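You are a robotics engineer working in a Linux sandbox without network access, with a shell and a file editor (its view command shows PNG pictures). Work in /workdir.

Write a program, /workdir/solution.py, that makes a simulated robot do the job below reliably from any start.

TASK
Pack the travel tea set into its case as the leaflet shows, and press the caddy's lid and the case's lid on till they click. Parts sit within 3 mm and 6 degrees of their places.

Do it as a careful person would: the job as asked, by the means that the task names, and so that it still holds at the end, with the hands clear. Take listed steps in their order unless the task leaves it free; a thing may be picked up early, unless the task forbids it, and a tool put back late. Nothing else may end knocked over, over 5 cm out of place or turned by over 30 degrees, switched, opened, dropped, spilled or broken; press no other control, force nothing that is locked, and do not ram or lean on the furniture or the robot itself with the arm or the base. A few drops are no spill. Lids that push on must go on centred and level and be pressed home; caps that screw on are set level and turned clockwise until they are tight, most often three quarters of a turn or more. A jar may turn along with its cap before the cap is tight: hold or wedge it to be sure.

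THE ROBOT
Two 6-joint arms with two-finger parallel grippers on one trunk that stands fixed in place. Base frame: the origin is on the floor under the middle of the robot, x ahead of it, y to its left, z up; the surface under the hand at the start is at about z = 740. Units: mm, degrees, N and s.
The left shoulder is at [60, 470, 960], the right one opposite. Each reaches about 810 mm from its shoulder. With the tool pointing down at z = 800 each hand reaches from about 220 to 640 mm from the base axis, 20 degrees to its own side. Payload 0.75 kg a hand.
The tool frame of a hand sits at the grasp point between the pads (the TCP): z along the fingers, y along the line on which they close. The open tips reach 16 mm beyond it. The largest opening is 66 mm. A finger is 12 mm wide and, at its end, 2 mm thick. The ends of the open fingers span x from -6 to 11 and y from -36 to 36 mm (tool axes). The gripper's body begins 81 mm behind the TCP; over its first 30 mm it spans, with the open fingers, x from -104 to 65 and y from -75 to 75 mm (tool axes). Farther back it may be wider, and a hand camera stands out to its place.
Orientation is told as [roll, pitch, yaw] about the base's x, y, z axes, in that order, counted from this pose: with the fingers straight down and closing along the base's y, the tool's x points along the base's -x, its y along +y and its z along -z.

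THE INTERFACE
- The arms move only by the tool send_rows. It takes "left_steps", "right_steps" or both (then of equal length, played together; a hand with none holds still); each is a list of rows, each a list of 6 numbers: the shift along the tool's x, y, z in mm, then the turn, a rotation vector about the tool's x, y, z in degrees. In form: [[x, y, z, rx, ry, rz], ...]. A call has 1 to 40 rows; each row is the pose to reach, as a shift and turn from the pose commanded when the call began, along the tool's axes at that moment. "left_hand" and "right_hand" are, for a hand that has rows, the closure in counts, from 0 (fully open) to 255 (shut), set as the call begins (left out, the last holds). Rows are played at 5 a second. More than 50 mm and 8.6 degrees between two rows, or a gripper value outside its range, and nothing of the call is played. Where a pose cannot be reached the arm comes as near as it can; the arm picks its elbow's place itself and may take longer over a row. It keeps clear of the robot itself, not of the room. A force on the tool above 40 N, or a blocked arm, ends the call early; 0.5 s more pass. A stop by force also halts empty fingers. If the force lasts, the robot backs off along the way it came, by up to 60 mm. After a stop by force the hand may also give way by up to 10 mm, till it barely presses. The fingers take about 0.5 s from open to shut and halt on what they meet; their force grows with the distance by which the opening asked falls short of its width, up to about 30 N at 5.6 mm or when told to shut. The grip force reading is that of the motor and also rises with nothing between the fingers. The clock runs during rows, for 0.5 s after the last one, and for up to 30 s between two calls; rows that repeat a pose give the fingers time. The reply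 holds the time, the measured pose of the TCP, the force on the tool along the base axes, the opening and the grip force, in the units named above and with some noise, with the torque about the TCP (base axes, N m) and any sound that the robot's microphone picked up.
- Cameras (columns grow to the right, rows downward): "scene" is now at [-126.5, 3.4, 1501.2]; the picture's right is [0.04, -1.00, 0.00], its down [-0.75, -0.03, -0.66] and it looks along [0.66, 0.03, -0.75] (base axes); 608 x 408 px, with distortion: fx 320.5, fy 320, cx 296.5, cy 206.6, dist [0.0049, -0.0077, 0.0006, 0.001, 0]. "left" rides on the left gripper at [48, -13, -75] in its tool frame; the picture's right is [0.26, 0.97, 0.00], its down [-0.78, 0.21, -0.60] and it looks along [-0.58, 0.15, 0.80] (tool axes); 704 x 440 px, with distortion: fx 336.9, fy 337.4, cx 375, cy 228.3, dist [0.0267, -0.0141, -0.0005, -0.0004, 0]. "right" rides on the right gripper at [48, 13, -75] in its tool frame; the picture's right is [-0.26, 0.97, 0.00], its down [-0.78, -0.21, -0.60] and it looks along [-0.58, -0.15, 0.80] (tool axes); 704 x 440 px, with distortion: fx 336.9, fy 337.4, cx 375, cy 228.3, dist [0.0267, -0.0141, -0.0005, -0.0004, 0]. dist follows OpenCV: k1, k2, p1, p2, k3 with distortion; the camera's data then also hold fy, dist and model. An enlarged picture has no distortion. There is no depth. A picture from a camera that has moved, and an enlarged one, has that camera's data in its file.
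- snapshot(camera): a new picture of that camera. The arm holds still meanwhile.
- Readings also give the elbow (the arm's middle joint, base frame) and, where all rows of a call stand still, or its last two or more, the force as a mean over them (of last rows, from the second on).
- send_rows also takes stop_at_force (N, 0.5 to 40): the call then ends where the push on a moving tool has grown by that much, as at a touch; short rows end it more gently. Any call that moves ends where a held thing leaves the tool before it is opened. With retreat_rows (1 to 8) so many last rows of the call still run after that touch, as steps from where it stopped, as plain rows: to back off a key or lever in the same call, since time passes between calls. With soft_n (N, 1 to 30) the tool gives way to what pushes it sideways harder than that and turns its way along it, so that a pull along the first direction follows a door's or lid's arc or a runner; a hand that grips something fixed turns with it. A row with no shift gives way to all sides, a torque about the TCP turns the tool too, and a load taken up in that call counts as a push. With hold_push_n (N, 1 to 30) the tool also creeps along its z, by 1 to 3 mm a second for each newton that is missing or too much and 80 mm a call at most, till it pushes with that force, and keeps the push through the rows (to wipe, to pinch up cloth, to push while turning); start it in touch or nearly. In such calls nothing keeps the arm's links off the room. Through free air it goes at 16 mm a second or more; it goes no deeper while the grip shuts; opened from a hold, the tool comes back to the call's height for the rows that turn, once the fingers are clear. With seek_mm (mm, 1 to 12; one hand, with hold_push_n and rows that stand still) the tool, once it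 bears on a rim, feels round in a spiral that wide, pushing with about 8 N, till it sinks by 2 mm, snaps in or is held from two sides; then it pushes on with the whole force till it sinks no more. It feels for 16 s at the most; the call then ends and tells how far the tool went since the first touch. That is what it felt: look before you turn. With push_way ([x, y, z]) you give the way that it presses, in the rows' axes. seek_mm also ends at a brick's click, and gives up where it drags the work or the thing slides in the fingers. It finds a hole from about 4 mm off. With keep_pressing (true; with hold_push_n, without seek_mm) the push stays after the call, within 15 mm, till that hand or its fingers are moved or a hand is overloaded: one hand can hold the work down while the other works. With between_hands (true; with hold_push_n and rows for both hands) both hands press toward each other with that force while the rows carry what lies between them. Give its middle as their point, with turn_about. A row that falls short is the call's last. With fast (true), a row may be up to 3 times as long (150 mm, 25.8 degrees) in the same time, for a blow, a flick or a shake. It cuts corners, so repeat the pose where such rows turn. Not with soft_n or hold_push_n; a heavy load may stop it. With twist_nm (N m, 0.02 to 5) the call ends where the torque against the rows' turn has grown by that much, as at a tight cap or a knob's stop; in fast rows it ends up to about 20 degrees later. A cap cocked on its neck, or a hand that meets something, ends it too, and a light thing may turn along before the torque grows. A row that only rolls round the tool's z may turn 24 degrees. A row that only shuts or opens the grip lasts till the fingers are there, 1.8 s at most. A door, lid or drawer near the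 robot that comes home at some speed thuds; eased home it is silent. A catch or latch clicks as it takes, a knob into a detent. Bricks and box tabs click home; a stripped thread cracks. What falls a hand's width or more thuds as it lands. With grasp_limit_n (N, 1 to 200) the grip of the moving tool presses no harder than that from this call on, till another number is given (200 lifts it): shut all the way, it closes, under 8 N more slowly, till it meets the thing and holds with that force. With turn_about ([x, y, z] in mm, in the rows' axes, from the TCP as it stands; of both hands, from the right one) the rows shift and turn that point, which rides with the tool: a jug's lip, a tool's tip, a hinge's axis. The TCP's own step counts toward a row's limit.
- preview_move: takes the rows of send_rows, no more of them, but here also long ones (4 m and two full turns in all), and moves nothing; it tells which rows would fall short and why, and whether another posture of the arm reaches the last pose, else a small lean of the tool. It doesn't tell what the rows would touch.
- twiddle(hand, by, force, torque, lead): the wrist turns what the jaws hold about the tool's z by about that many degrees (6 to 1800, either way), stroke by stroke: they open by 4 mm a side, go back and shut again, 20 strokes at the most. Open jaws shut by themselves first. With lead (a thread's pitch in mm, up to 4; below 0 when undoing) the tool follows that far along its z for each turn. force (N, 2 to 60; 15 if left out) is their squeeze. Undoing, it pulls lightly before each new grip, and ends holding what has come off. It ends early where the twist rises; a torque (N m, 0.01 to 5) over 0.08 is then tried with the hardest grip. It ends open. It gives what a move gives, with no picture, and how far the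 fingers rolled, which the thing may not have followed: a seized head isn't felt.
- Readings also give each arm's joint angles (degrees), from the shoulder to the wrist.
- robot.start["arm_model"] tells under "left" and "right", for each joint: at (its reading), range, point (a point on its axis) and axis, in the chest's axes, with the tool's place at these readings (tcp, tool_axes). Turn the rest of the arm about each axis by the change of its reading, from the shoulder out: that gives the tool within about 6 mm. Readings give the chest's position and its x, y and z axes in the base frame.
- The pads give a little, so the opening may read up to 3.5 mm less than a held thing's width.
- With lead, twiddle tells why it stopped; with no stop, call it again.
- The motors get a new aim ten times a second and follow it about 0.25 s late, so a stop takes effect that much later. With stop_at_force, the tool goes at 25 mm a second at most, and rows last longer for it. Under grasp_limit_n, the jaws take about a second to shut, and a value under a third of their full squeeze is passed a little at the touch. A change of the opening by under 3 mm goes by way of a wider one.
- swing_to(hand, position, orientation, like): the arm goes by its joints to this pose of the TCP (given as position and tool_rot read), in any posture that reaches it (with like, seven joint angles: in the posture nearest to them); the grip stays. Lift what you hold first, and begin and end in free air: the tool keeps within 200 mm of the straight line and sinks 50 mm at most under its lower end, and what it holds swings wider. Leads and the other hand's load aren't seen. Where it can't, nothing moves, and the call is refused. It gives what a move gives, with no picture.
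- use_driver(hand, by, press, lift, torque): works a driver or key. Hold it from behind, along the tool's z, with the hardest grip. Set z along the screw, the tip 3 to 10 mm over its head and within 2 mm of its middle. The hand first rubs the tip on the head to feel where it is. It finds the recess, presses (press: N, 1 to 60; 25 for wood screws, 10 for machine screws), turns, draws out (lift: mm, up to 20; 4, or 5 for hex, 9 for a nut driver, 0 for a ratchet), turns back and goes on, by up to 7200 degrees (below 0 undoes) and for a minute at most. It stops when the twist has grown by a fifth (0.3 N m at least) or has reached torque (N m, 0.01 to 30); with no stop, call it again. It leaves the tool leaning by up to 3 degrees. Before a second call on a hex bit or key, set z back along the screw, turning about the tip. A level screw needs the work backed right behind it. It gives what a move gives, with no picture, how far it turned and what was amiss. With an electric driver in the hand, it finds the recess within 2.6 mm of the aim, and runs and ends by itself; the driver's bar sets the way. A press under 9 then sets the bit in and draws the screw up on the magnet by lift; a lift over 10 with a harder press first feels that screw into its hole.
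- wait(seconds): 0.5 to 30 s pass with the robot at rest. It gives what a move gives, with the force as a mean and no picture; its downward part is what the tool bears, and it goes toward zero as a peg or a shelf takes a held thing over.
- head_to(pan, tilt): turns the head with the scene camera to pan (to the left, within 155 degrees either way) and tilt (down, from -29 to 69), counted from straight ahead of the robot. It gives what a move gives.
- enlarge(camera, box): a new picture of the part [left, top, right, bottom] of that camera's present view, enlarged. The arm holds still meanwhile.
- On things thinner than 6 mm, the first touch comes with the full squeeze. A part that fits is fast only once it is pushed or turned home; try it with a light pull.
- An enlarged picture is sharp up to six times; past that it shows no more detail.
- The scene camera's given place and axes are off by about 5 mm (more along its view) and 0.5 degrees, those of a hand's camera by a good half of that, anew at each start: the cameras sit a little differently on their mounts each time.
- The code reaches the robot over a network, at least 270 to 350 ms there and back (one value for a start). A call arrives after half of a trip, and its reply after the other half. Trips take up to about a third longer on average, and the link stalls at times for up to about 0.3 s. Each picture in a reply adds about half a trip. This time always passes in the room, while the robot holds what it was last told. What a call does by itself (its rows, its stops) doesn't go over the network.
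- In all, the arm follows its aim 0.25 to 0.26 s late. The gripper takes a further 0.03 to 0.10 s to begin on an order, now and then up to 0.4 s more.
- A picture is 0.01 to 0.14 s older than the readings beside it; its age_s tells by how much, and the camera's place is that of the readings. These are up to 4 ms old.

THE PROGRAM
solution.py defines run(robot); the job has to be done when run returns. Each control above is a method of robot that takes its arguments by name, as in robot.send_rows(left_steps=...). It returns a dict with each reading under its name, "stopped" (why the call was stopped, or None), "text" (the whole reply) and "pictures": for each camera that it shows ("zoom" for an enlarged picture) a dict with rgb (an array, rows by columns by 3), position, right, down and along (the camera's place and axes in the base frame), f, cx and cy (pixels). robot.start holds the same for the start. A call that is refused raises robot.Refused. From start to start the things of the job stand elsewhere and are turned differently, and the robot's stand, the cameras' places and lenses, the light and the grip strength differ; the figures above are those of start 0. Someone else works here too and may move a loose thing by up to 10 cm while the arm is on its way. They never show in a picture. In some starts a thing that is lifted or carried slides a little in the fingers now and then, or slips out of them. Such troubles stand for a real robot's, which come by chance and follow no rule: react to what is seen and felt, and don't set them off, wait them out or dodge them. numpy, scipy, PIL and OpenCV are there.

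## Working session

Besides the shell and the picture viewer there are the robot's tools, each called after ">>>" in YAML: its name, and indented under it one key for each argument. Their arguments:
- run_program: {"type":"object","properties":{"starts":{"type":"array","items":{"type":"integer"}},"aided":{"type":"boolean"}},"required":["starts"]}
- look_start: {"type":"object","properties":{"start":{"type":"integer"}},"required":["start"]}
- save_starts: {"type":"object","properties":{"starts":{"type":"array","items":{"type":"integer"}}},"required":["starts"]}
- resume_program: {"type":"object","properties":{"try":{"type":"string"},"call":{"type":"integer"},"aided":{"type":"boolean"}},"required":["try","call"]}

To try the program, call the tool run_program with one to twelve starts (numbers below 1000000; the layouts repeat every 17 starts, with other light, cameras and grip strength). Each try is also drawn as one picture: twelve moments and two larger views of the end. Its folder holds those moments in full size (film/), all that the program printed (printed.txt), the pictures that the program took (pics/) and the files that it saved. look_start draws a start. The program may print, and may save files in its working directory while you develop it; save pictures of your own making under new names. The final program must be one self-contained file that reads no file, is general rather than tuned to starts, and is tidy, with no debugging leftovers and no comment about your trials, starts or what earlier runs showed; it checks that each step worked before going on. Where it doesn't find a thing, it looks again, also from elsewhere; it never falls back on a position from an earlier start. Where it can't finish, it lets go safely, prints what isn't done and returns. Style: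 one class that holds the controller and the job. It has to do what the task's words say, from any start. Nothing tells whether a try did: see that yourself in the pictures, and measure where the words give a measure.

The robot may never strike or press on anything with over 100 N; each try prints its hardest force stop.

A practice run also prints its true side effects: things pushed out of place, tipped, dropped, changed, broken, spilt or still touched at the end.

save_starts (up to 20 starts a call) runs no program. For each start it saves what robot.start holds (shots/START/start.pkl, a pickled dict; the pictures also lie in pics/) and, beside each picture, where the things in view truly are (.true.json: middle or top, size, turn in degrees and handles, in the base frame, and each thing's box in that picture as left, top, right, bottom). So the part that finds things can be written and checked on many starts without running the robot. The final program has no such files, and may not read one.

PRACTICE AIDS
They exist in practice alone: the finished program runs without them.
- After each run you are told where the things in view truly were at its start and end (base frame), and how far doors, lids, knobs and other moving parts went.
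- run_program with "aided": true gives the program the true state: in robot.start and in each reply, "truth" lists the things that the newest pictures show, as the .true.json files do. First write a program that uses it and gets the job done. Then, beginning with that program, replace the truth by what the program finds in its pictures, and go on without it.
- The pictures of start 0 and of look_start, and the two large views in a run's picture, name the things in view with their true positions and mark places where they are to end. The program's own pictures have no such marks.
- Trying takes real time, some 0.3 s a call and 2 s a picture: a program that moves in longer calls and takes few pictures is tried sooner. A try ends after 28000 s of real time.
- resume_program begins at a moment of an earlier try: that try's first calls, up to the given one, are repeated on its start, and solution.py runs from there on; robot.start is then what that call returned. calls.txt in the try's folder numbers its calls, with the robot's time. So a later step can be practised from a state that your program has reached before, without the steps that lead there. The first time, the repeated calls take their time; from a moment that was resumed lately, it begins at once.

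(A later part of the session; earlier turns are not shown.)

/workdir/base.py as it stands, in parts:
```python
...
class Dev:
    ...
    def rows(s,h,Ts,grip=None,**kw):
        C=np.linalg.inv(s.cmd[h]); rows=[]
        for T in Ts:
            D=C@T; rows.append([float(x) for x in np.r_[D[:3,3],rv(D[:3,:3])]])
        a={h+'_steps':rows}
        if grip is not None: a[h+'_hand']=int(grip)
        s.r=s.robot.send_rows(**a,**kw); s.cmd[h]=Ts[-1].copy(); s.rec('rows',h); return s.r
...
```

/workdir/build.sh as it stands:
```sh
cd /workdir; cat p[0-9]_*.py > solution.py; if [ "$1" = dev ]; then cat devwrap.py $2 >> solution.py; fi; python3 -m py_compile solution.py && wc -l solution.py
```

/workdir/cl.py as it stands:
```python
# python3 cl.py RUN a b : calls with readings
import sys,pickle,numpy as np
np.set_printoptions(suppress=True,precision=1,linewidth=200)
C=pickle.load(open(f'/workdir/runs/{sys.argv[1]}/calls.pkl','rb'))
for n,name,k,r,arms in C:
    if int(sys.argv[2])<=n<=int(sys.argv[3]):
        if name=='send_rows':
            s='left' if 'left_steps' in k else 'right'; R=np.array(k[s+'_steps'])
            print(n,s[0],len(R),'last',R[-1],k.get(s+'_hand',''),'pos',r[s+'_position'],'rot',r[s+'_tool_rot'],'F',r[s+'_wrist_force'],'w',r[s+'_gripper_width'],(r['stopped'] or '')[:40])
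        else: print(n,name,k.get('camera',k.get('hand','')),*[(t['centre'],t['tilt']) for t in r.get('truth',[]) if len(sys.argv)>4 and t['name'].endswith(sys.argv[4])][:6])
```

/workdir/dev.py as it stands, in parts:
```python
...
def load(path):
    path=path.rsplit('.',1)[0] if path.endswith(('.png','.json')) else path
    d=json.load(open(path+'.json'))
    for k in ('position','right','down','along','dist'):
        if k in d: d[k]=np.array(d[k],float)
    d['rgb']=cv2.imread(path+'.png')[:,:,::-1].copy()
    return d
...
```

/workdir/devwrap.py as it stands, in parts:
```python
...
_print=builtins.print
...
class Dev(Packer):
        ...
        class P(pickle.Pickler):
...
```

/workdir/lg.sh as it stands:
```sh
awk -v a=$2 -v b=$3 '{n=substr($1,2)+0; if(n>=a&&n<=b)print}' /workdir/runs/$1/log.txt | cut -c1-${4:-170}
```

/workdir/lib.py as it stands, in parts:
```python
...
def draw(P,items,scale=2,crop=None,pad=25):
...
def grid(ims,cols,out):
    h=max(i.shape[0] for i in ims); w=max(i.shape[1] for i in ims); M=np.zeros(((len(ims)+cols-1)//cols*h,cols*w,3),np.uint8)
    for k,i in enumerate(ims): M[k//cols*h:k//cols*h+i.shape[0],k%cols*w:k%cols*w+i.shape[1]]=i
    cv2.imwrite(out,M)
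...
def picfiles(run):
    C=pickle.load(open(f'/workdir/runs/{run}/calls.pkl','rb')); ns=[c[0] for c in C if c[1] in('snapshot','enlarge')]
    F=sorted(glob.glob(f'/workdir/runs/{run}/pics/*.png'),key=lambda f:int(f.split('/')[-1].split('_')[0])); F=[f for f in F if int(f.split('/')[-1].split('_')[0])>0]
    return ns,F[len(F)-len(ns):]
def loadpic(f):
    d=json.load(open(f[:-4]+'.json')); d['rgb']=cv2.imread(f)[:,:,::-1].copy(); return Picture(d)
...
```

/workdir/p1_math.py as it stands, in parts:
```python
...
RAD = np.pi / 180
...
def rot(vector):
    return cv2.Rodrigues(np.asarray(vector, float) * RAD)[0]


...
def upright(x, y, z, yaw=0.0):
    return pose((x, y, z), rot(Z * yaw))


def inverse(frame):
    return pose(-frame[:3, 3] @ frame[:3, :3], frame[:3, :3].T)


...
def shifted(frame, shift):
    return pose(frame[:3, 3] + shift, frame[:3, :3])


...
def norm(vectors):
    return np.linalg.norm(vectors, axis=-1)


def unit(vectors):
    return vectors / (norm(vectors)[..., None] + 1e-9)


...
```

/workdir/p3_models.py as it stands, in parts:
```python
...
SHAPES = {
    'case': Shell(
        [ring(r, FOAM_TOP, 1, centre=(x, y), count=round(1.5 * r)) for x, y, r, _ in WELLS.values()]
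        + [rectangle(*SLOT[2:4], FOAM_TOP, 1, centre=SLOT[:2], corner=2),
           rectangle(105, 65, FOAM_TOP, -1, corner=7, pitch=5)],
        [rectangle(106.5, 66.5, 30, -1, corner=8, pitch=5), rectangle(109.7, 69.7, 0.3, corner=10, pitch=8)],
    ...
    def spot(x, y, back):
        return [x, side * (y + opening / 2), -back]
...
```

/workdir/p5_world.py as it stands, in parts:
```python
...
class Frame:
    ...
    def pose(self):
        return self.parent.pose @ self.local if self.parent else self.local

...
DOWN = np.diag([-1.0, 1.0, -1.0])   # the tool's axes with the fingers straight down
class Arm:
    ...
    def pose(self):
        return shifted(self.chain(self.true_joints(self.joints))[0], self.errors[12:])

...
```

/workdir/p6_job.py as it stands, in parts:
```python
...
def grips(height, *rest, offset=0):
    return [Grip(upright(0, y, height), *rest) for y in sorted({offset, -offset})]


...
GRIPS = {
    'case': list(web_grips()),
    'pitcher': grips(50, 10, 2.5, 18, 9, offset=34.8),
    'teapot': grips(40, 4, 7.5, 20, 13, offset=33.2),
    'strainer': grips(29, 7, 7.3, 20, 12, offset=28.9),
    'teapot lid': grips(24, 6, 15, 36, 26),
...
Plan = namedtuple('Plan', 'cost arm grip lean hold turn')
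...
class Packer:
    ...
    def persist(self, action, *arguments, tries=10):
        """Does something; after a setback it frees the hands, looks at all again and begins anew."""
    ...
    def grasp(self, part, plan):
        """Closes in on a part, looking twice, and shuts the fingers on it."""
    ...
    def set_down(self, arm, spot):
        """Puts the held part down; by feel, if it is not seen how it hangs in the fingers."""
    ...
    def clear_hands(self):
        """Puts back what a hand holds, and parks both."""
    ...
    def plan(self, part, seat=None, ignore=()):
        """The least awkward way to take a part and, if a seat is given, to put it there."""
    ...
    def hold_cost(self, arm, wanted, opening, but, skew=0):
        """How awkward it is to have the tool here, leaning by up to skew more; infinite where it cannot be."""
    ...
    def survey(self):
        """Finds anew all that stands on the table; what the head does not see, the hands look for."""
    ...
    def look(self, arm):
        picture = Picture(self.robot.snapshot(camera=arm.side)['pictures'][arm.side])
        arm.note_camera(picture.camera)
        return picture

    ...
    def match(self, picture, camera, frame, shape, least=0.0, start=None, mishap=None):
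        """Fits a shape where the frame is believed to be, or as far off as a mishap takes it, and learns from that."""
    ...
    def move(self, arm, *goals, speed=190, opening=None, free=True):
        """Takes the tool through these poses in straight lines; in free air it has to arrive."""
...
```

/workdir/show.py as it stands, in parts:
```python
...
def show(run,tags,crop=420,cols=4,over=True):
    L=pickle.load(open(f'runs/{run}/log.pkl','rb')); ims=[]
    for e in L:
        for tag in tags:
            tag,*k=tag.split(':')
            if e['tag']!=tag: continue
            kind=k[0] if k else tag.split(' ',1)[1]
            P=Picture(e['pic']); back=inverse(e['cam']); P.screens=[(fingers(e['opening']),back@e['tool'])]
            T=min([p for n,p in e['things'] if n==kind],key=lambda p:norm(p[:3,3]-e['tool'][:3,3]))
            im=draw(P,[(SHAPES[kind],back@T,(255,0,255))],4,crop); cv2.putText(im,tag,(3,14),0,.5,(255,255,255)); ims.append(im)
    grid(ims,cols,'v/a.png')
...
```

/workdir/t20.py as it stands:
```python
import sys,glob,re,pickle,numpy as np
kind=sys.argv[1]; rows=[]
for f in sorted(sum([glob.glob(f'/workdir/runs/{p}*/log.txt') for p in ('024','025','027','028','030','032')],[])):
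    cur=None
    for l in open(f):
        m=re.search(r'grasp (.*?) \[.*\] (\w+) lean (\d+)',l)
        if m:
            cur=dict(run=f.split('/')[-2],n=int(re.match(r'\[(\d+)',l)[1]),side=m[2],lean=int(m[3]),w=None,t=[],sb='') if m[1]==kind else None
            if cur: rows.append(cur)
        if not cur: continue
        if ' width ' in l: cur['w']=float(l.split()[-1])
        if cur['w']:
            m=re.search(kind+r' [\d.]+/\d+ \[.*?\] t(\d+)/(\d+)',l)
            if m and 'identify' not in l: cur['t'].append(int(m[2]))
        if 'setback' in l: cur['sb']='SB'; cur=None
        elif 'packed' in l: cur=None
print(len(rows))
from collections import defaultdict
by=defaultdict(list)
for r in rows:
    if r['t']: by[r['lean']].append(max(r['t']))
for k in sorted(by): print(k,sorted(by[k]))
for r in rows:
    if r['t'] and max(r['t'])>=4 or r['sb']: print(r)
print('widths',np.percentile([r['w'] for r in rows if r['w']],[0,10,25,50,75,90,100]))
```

```bash
cd /workdir && cat > t21.py <<'E'
from lib import *
import sys,re
class U(pickle.Unpickler):
    def persistent_load(u,n): return globals()[n]
kind=sys.argv[1]; rows=[]
for f in sorted(sum([glob.glob(f'/workdir/runs/{p}*/log.txt') for p in ('027','028','030','032')],[])):
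    d=f[:-7]; cur=None; rs=[]
    for l in open(f):
        m=re.search(r'grasp (.*?) \[.*\] (\w+) lean (\d+)',l)
        if m:
            cur=dict(run=f.split('/')[-2],side=m[2],lean=int(m[3]),w=None,t=[],sb='') if m[1]==kind else None
            if cur: rs.append(cur)
        if not cur: continue
        if ' width ' in l: cur['w']=float(l.split()[-1]); cur['n']=int(re.match(r'\[(\d+)',l)[1])
        if cur['w']:
            m=re.search(kind+r' [\d.]+/\d+ \[.*?\] t(\d+)/(\d+)',l)
            if m and 'identify' not in l: cur['t'].append(int(m[2]))
        if 'setback' in l: cur['sb']='SB'; cur=None
        elif 'packed' in l: cur=None
    L=pickle.load(open(d+'log.pkl','rb')); S=U(open(sorted(glob.glob(d+'state_3_*'))[0],'rb')).load()[2]
    for r in rs:
        if not r['t']: continue
        e=[e for e in L if e['n']>r['n'] and e['kind']==kind][0]; arm=S['arms'][r['side']=='right']
        tool=e['cam']@inverse(arm.camera.local); h=inverse(e['before'])@tool; h2=inverse(e['cam']@e['fit'])@tool
        rad=unit(h[:3,3]*[1,1,0]); rows.append((h[2,3],r['run'][:3]+r['run'][9:],r['lean'],r['w'],round(norm(h[:2,3]),1),round(h2[2,3],1),'tang %.1f'%(h[:2,3]@h[:2,0]),'roll %.1f'%(h[2,1]/RAD*np.sign(h[:3,1]@rad)),max(r['t']),r['sb']))
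for r in sorted(rows): print('%.1f'%r[0],*r[1:])
E
python3 t21.py teapot
```

```text
Traceback (most recent call last):
  File "/workdir/t21.py", line 20, in <module>
    L=pickle.load(open(d+'log.pkl','rb')); S=U(open(sorted(glob.glob(d+'state_3_*'))[0],'rb')).load()[2]
                                                    ~~~~~~~~~~~~~~~~~~~~~~~~~~~~~~~~^^^
IndexError: list index out of range
```

```bash
cd /workdir && sed -i "s/sorted(glob.glob(d+'state_3_\*'))\[0\]/sorted(glob.glob(d+'state_*'))[-1]/" t21.py && sed -i "s/^    L=pickle.load(open(d+'log.pkl'/    if not glob.glob(d+'state_*'): continue\n&/" t21.py && python3 t21.py teapot
```

```text
35.2 03098 0 7.4 32.6 34.9 tang 1.2 roll -0.2 2 SB
35.3 032205 0 7.9 33.6 35.3 tang 1.7 roll 0.0 1 
35.4 02855 10 6.9 33.4 36.0 tang -1.2 roll 0.1 1 
35.4 030200 0 6.7 33.0 36.0 tang -0.3 roll -0.1 1 
35.5 030200 0 6.9 33.0 35.8 tang 0.2 roll 0.0 1 
35.6 02773 10 7.5 33.9 35.7 tang -0.8 roll 0.1 1 
35.7 032213 10 7.7 33.3 35.9 tang -0.8 roll 0.1 4 
35.7 03098 0 6.7 32.9 36.0 tang 0.1 roll -0.0 3 
35.7 02881 0 7.1 32.9 35.9 tang 0.6 roll -0.1 1 
35.8 032208 10 7.8 33.5 36.4 tang -0.8 roll 0.1 1 
35.9 02881 0 6.7 32.8 36.3 tang 0.1 roll -0.1 1 
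35.9 02775 10 7.7 33.0 36.4 tang -1.1 roll -0.1 1 
35.9 03099 5 7.3 33.0 35.8 tang -0.4 roll 0.1 1 
36.0 02879 5 8.1 33.5 35.9 tang -1.4 roll -0.1 1 
36.0 02883 15 7.9 33.3 34.5 tang -1.6 roll -0.1 18 SB
36.0 032203 10 7.1 32.9 36.3 tang -1.1 roll -0.1 1 
36.0 03055 10 7.7 33.6 36.7 tang -1.3 roll -0.1 1 
36.0 032207 10 8.1 32.9 35.9 tang -0.5 roll -0.1 1 
36.0 03092 10 7.6 33.4 35.8 tang -1.2 roll -0.0 1 
36.1 03098 0 6.9 33.4 36.1 tang 0.0 roll 0.1 2 
36.1 02777 10 8.2 33.3 36.0 tang -1.1 roll 0.1 1 SB
36.2 02869 0 7.8 33.2 36.7 tang -0.6 roll 0.1 1 
36.2 032210 10 8.0 33.6 36.9 tang -0.8 roll 0.2 1 
36.2 02754 10 7.3 33.2 36.6 tang -0.7 roll 0.0 1 
36.2 032204 10 7.6 33.2 36.5 tang -1.3 roll 0.1 1 
36.2 032209 10 7.5 32.3 36.3 tang -0.6 roll -0.2 1 
36.2 02868 10 7.5 32.7 35.8 tang -1.0 roll -0.2 2 
36.3 02770 5 7.0 33.4 36.8 tang 0.6 roll 0.2 2 
36.3 03095 0 6.9 33.3 36.7 tang -0.2 roll 0.0 2 
36.3 02883 15 7.3 33.3 37.0 tang -1.2 roll -0.0 4 
36.3 02752 0 7.4 33.1 36.4 tang -0.5 roll -0.1 1 
36.4 032209 10 8.2 33.1 36.6 tang -0.7 roll -0.0 14 SB
36.4 02755 10 7.6 32.3 36.7 tang -0.9 roll -0.1 1 
36.4 032211 10 6.6 33.5 36.4 tang -1.6 roll -0.1 1 
36.4 03097 0 7.6 32.9 37.2 tang -0.7 roll -0.0 2 
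36.4 032206 10 7.3 32.8 37.0 tang -0.6 roll -0.0 1 
36.5 03094 10 8.0 33.7 36.9 tang -1.3 roll -0.0 1 
36.5 02768 10 7.0 33.3 36.3 tang -1.5 roll 0.0 1 SB
36.5 02885 10 7.6 33.2 36.6 tang -0.5 roll 0.1 1 
36.5 02882 10 7.9 33.2 36.3 tang -1.5 roll -0.1 1 
36.5 02878 0 7.6 33.0 37.3 tang -0.9 roll 0.1 2 
36.5 02880 0 7.2 33.1 36.7 tang -0.4 roll -0.0 1 
36.6 02873 10 8.1 34.1 36.8 tang -0.9 roll 0.1 1 
36.7 030202 15 7.2 32.5 36.5 tang -0.8 roll -0.1 1 
36.7 02746 0 7.7 33.3 36.8 tang -0.9 roll 0.1 2 
36.7 03093 0 7.7 33.8 36.7 tang -0.7 roll 0.0 1 
36.7 032212 0 7.7 32.6 37.1 tang -0.8 roll -0.1 3 
36.7 03299 5 7.0 33.1 36.4 tang -1.5 roll 0.0 1 
36.7 02768 10 8.1 33.0 36.7 tang -1.6 roll -0.1 1 
36.8 02884 10 6.9 33.0 37.2 tang -1.6 roll -0.2 1 
36.8 030201 10 7.7 32.8 36.2 tang -0.9 roll 0.1 1 
36.8 02855 10 7.7 33.2 36.6 tang -1.0 roll 0.0 10 SB
36.9 02773 10 7.7 32.9 35.7 tang -1.6 roll 0.1 21 SB
36.9 032209 10 6.9 33.0 36.5 tang -0.1 roll -0.1 10 SB
36.9 02777 10 6.7 32.8 37.9 tang -2.3 roll -0.1 2 
37.0 032211 10 7.8 32.9 37.0 tang -0.8 roll -0.0 20 SB
37.1 032209 10 7.6 33.2 36.6 tang -1.2 roll -0.0 9 SB
37.1 03096 10 8.0 33.2 37.0 tang -0.4 roll -0.0 2 
37.1 02774 10 7.0 33.0 37.3 tang -1.4 roll -0.0 1 
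37.1 02776 0 7.3 33.3 37.6 tang -0.6 roll -0.1 2 
37.2 032206 5 7.8 32.7 37.4 tang -0.3 roll -0.1 21 SB
37.5 03096 10 8.0 34.0 36.3 tang -0.6 roll -0.1 17 SB
```

```bash
cd /workdir && bash lg.sh 032_start206 106 131 200; python3 cl.py 032_start206 118 140 teapot | cut -c1-200; cat > t22.py <<'E'
from lib import *
import sys
run=sys.argv[1]; kind=sys.argv[2]; ns=list(map(int,sys.argv[3:]))
L=pickle.load(open(f'runs/{run}/log.pkl','rb')); P=dict(zip(*picfiles(run))); ims=[]
for e in L:
    if e['kind']==kind and e['n'] in ns:
        p=loadpic(P[e['n']]); im=draw(p,[(SHAPES[kind],e['fit'],(255,0,255))],4,600); cv2.putText(im,f"{e['n']} {e['score']:.2f}",(3,18),0,.6,(0,255,255),2); ims.append(im)
grid(ims,2,'v/a.png')
E
python3 t22.py 032_start206 teapot 120 122 124 126 128 130
```

```text
[109 214s]     see case 0.74/196 [-5.9 5.8 0.2] t0/0 | pitcher 0.58/127 [-5.9 7.1 -0. ] t0/0
[109 214s]   sits pitcher [ 0.2  1.5 -0.8] 0.4
[109 214s] packed: pitcher
[109 214s]   grasp teapot [ 400. -275.] right lean 5 cost 20
[111 219s]     see teapot 0.60/202 [-4.1 5.4 -0. ] t0/0
[113 222s]     see teapot 0.59/188 [-4.1 5.4 -0.1] t0/0
[116 227s]    width 7.8
[118 229s]     see teapot 0.41/94 [-6.6 5.6 2.6] t0/2
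[120 237s]     see pitcher 0.56/30 [-5.8 7.1 -0. ] t0/0 | case 0.77/83 [-5.8 5.7 0.2] t0/0 | teapot 0.46/92 [-7.3 3.  2.8] t0/2
[122 240s]     see case 0.64/69 [-5.7 5.8 0.1] t0/0 | pitcher 0.52/56 [-5.6 6.7 0.1] t0/0 | teapot 0.47/92 [-7.3 2.8 2.5] t1/3
[127 249s]   lower 26.0 [-0.9  0.7  7.1  0.6 -0.2  0. ]
[128 249s]     see case 0.64/65 [-5.7 5.9 0.1] t0/0 | pitcher 0.51/54 [-5.9 7. -0.9] t0/1 | teapot 0.45/91 [-7.2 2.7 3.1] t2/3
[128 249s]   sits teapot [ 0.6  1.2 34.8] 1.9
[130 251s]     see case 0.64/67 [-5.8 5.8 0.1] t0/0 | pitcher 0.54/56 [-5.7 6.3 0.2] t1/0 | teapot 0.47/91 [-7.8 2.3 3.1] t1/3
118 snapshot right ([405.0, -281.0, 784.0], 2)
119 r 28 last [-200.9  199.7  -67.4   -5.4   -1.7  -76.8]  pos [375.7, 31.4, 898.5] rot [-3.3, -1.8, 123.0] F [-9.7, -17.4, -2.7] w 2.6 
120 snapshot right ([409.0, 44.0, 868.0], 2)
121 r 7 last [-25.3   0.7  33.2   1.4  -0.6  -0.3]  pos [361.2, 53.5, 855.9] rot [-4.0, -2.3, 123.4] F [-2.1, -3.3, -1.3] w 2.6 
122 snapshot right ([395.0, 67.0, 826.0], 3)
123 r 3 last [ 0.1  0.7  4.1 -0.1  0.4 -0. ]  pos [360.9, 52.9, 854.4] rot [-3.7, -1.8, 123.5] F [-0.3, -1.2, -2.3] w 2.6 
124 r 3 last [-0.9 -1.6 -7.8  0.7 -0.4  0. ]  pos [361.0, 53.5, 857.1] rot [-4.2, -2.0, 123.6] F [1.6, 3.8, -0.9] w 2.6 
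125 r 3 last [ 0.7  1.7  8.  -0.7  0.3  0. ]  pos [360.2, 53.9, 857.2] rot [-4.1, -2.1, 123.6] F [-3.5, -5.6, -0.8] w 2.6 
126 r 3 last [ 0.4 -0.6  0.3  0.1 -0.   0.1]  pos [360.8, 54.2, 857.2] rot [-4.2, -1.9, 123.6] F [-7.7, -14.7, -2.9] w 2.6 
127 r 5 last [ 0.6  1.2 11.8 -0.5  0.3 -0.1]  pos [359.9, 54.7, 851.2] rot [-4.0, -2.1, 123.6] F [-10.1, -18.6, -0.8] w 2.6 
128 snapshot right ([394.0, 68.0, 822.0], 3)
129 r 4 last [ -1.2  -1.8 -19.5   0.7  -1.3  -0. ]  pos [360.8, 53.2, 853.3] rot [-3.7, -2.5, 123.4] F [1.6, 2.9, -2.1] w 2.6 
130 snapshot right ([395.0, 67.0, 824.0], 3)
131 r 3 last [ 0.7  1.4  7.5 -0.5  0.6  0.1]  pos [360.6, 52.7, 854.1] rot [-3.6, -2.3, 123.4] F [-4.5, -9.3, -1.0] w 2.6 
132 r 3 last [0. 0. 0. 0. 0. 0.]  pos [360.8, 53.0, 853.3] rot [-3.7, -2.3, 123.4] F [3.1, 6.9, -0.5] w 2.6 
133 r 3 last [-0.3 -1.4 -5.1  0.5 -0.2  0. ]  pos [361.1, 53.6, 858.6] rot [-3.8, -2.4, 123.4] F [-6.7, -12.2, -3.4] w 2.6 
134 r 3 last [ 0.2  1.7  6.3 -0.5  0.2 -0.1]  pos [361.1, 54.8, 858.3] rot [-4.1, -2.5, 123.4] F [-9.8, -16.4, -2.9] w 2.6 
135 r 3 last [ 1.  -0.2  0.8 -0.1  0.   0. ]  pos [361.4, 53.9, 854.8] rot [-3.7, -2.3, 123.3] F [-2.4, -3.7, -1.2] w 2.6 
136 r 3 last [-1.6 -1.6 -9.   0.7 -0.4 -0.1]  pos [360.9, 54.7, 853.9] rot [-3.8, -2.3, 123.5] F [2.2, 2.6, -2.6] w 2.6 
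137 r 3 last [ 0.6 -0.1 -0.5 -0.  -0.   0.1]  pos [360.5, 55.1, 855.3] rot [-3.8, -2.5, 123.5] F [-0.3, 1.5, -2.5] w 2.6 
138 r 4 last [ 1.2  2.5 19.9 -1.   0.7 -0. ]  pos [360.9, 55.4, 849.1] rot [-3.5, -2.3, 123.4] F [1.3, 3.4, 9.7] w 2.7 
139 r 8 last [ 1.1  1.9 25.4 -0.7  0.3 -0.1]  pos [361.1, 55.8, 828.6] rot [-3.4, -2.2, 123.3] F [-11.3, -19.2, 2.7] w 4.1 
140 snapshot right ([398.0, 72.0, 811.0], 21)
```

View /workdir/v/a.png

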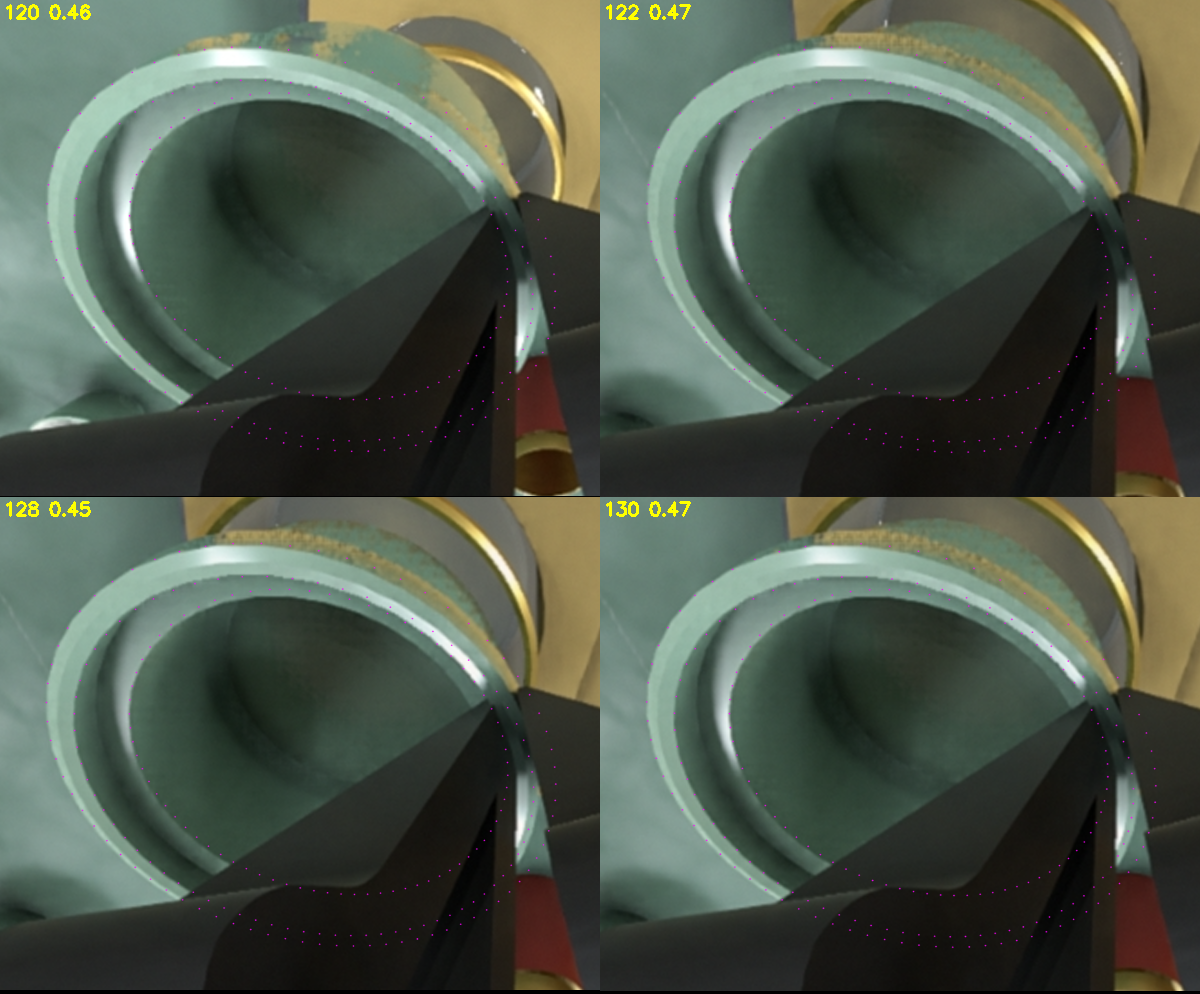

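```bash
cd /workdir && cat > t23.py <<'E'
import glob,pickle,numpy as np
from collections import defaultdict
by=defaultdict(list)
for f in sorted(sum([glob.glob(f'/workdir/runs/{p}*/calls.pkl') for p in ('027','028','030','032')],[])):
    C=pickle.load(open(f,'rb'))
    for i,s in enumerate(('left','right')):
        w0=None; ws=[]; prev=None
        for n,name,k,r,arms in C:
            w=r.get(s+'_gripper_width'); load=arms[i][1]
            if load:
                if w0 is None: w0=prev; kind=load; n0=n
                ws.append(w)
            elif w0 is not None:
                v=[x for x in ws if x>.9]
                if v: by[kind].append((round(min(v)-w0,1),round(max(v)-w0,1),f.split('/')[-2],n0,w0))
                w0=None; ws=[]
            prev=w
for k,v in by.items():
    v.sort(); print(k,len(v),'w0 %.1f..%.1f'%(min(x[4] for x in v),max(x[4] for x in v)),'median',np.median([x[0] for x in v]),'max up',max(x[1] for x in v),[(x[0],x[2][:3]+x[2][9:],x[3]) for x in v if x[0]<-1.9][:8])
E
python3 t23.py | cut -c1-330; for k in pitcher strainer 'teapot lid' cup caddy 'caddy lid' scoop persimmon 'case lid'; do echo "== $k"; python3 t20.py "$k" | grep -v "^{" | python3 -c "
import sys,re,collections
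for l in sys.stdin:
    m=re.match(r'(\d+) (\[.*\])',l)
    if m: print('  lean',m[1],dict(collections.Counter(eval(m[2]))))
"; done
```

```text
== pitcher
  lean 0 {0: 4, 1: 29, 2: 11, 5: 1, 7: 1}
  lean 5 {1: 10, 2: 11, 3: 2, 11: 1, 13: 1}
  lean 10 {0: 2, 1: 18, 2: 4, 3: 1, 4: 2}
  lean 15 {2: 2, 3: 1}
== strainer
  lean 0 {0: 5, 1: 13, 2: 2, 5: 1}
  lean 10 {0: 1, 1: 36, 2: 4, 5: 1}
  lean 15 {0: 1, 1: 6}
  lean 20 {1: 1, 5: 1}
== teapot lid
  lean 0 {0: 56, 1: 24, 5: 1, 6: 2}
  lean 5 {0: 3, 2: 1}
  lean 10 {0: 7, 1: 2, 2: 1}
  lean 15 {0: 12, 1: 27, 2: 1, 3: 1}
  lean 20 {0: 1, 1: 3}
== cup
  lean 0 {0: 55, 1: 118, 2: 3, 3: 5, 12: 1}
  lean 5 {0: 84, 1: 59, 2: 3, 3: 1, 4: 2, 5: 3}
  lean 10 {0: 7, 1: 4, 2: 1}
  lean 15 {0: 91, 1: 37, 2: 11, 3: 1, 5: 2, 6: 1, 7: 1}
  lean 20 {4: 1}
  lean 25 {0: 1, 1: 3, 2: 1, 7: 1}
  lean 35 {67: 1}
  lean 40 {1: 4}
  lean 45 {0: 1, 1: 3}
  lean 50 {0: 1, 1: 4, 6: 1}
== caddy
  lean 0 {0: 34, 1: 6}
  lean 5 {0: 9, 1: 7, 2: 1}
  lean 10 {0: 16, 1: 12, 2: 2}
  lean 20 {1: 1, 2: 1}
  lean 25 {1: 1, 2: 1}
== caddy lid
  lean 0 {0: 6, 1: 25, 2: 2}
  lean 5 {0: 15, 1: 14, 2: 3, 3: 2, 6: 1}
  lean 10 {0: 6, 1: 16, 2: 1}
== scoop
  lean 0 {0: 11, 1: 46, 2: 21, 3: 1, 4: 2, 7: 1, 9: 1}
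  lean 5 {0: 1, 1: 3, 2: 1}
  lean 10 {1: 5, 2: 1, 6: 2}
  lean 15 {0: 1, 1: 9, 2: 5, 5: 1}
  lean 20 {1: 2}
== persimmon
  lean 0 {0: 2, 1: 16, 2: 26}
  lean 5 {2: 2}
  lean 10 {2: 7, 3: 2, 4: 1, 6: 1}
  lean 20 {1: 11, 2: 4, 3: 7}
== case lid
  lean 0 {1: 1}
  lean 5 {0: 3, 1: 38, 2: 12, 3: 1, 4: 1}
  lean 10 {1: 14, 2: 5}Traceback (most recent call last):
  File "/workdir/t23.py", line 14, in <module>
    v=[x for x in ws if x>.9]
                        ^^^^
TypeError: '>' not supported between instances of 'NoneType' and 'float'
```

```bash
cd /workdir && sed -i "s/w=r.get(s+'_gripper_width'); load/w=r.get(s+'_gripper_width',prev); load/" t23.py && python3 t23.py | cut -c1-330
```

```text
caddy lid 63 w0 43.7..45.2 median 0.0 max up 0.3 []
scoop 75 w0 1.4..2.2 median 0.0 max up 0.4 []
cup 341 w0 48.1..51.1 median 0.0 max up 0.3 [(-2.7, '030200', 277)]
case 48 w0 11.1..40.4 median 0.0 max up 0.2 []
caddy 62 w0 41.4..43.2 median 0.0 max up 0.3 [(-5.4, '02755', 399)]
persimmon 51 w0 35.5..36.6 median 0.0 max up 0.3 []
teapot lid 94 w0 15.8..16.7 median 0.0 max up 0.1 []
pitcher 66 w0 1.7..3.2 median 0.0 max up 0.2 []
teapot 62 w0 6.6..8.2 median -0.1 max up 0.3 [(-5.7, '02878', 183), (-5.7, '03097', 169), (-5.3, '02776', 120), (-5.2, '032206', 117), (-5.0, '03095', 177), (-2.0, '032209', 192)]
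strainer 48 w0 6.2..7.5 median -0.1 max up 0.2 []
case lid 47 w0 15.7..17.8 median 0.0 max up 0.0 []
```

```bash
cd /workdir && cat > x4.py <<'E'

def _run(s):
    s.persist(s.get_ready)
    part=[t for t in s.things if t.kind=='teapot'][0]
    for depth,lean in [(5.5,10),(7,10),(8.5,10),(5.5,15),(7,15),(5.5,0),(7,0),(4,10),(5.5,10),(7,10)]:
        try:
            GRIPS['teapot']=grips(40,depth,7.5,20,13,offset=33.2)
            p=s.plan(part); arm=p.arm; best=None
            for grip in GRIPS['teapot']:
                stance=grip.spot@pose(rotation=rot(-Y*lean)@DOWN)@pose(Z*grip.depth)
                for yaw in range(0,360,15):
                    h=upright(0,0,0,yaw)@stance; c=s.hold_cost(arm,part.pose@h,20,[part],2)+max(-arm.sign*inverse(stance)[1,3],0)
                    if best is None or c<best[0]: best=(c,grip,h)
            if best[0]==np.inf: continue
            p=Plan(best[0],arm,best[1],lean,best[2],np.eye(4)); s.grasp(part,p); z=inverse(part.local)[2,3]; w=arm.opening; out=[]
            for d in ([0,0,25],[30,60,60],[-30,-60,-40]):
                s.move(arm,shifted(arm.tool.pose,d),speed=76,free=False); s.look(arm)
                out.append(([t['tilt'] for t in s.robot.truth if t['name']=='travel teapot'],arm.opening))
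            _print(f'depth {depth} lean {lean} z {z:.1f} w {w}',out)
            s.set_down(arm,arm.origin)
        except Setback as e:
            _print('SB',depth,lean,e); s.clear_hands(); s.survey()
Dev.run=_run
E
bash build.sh dev x4.py
```

```text
1783 solution.py
```

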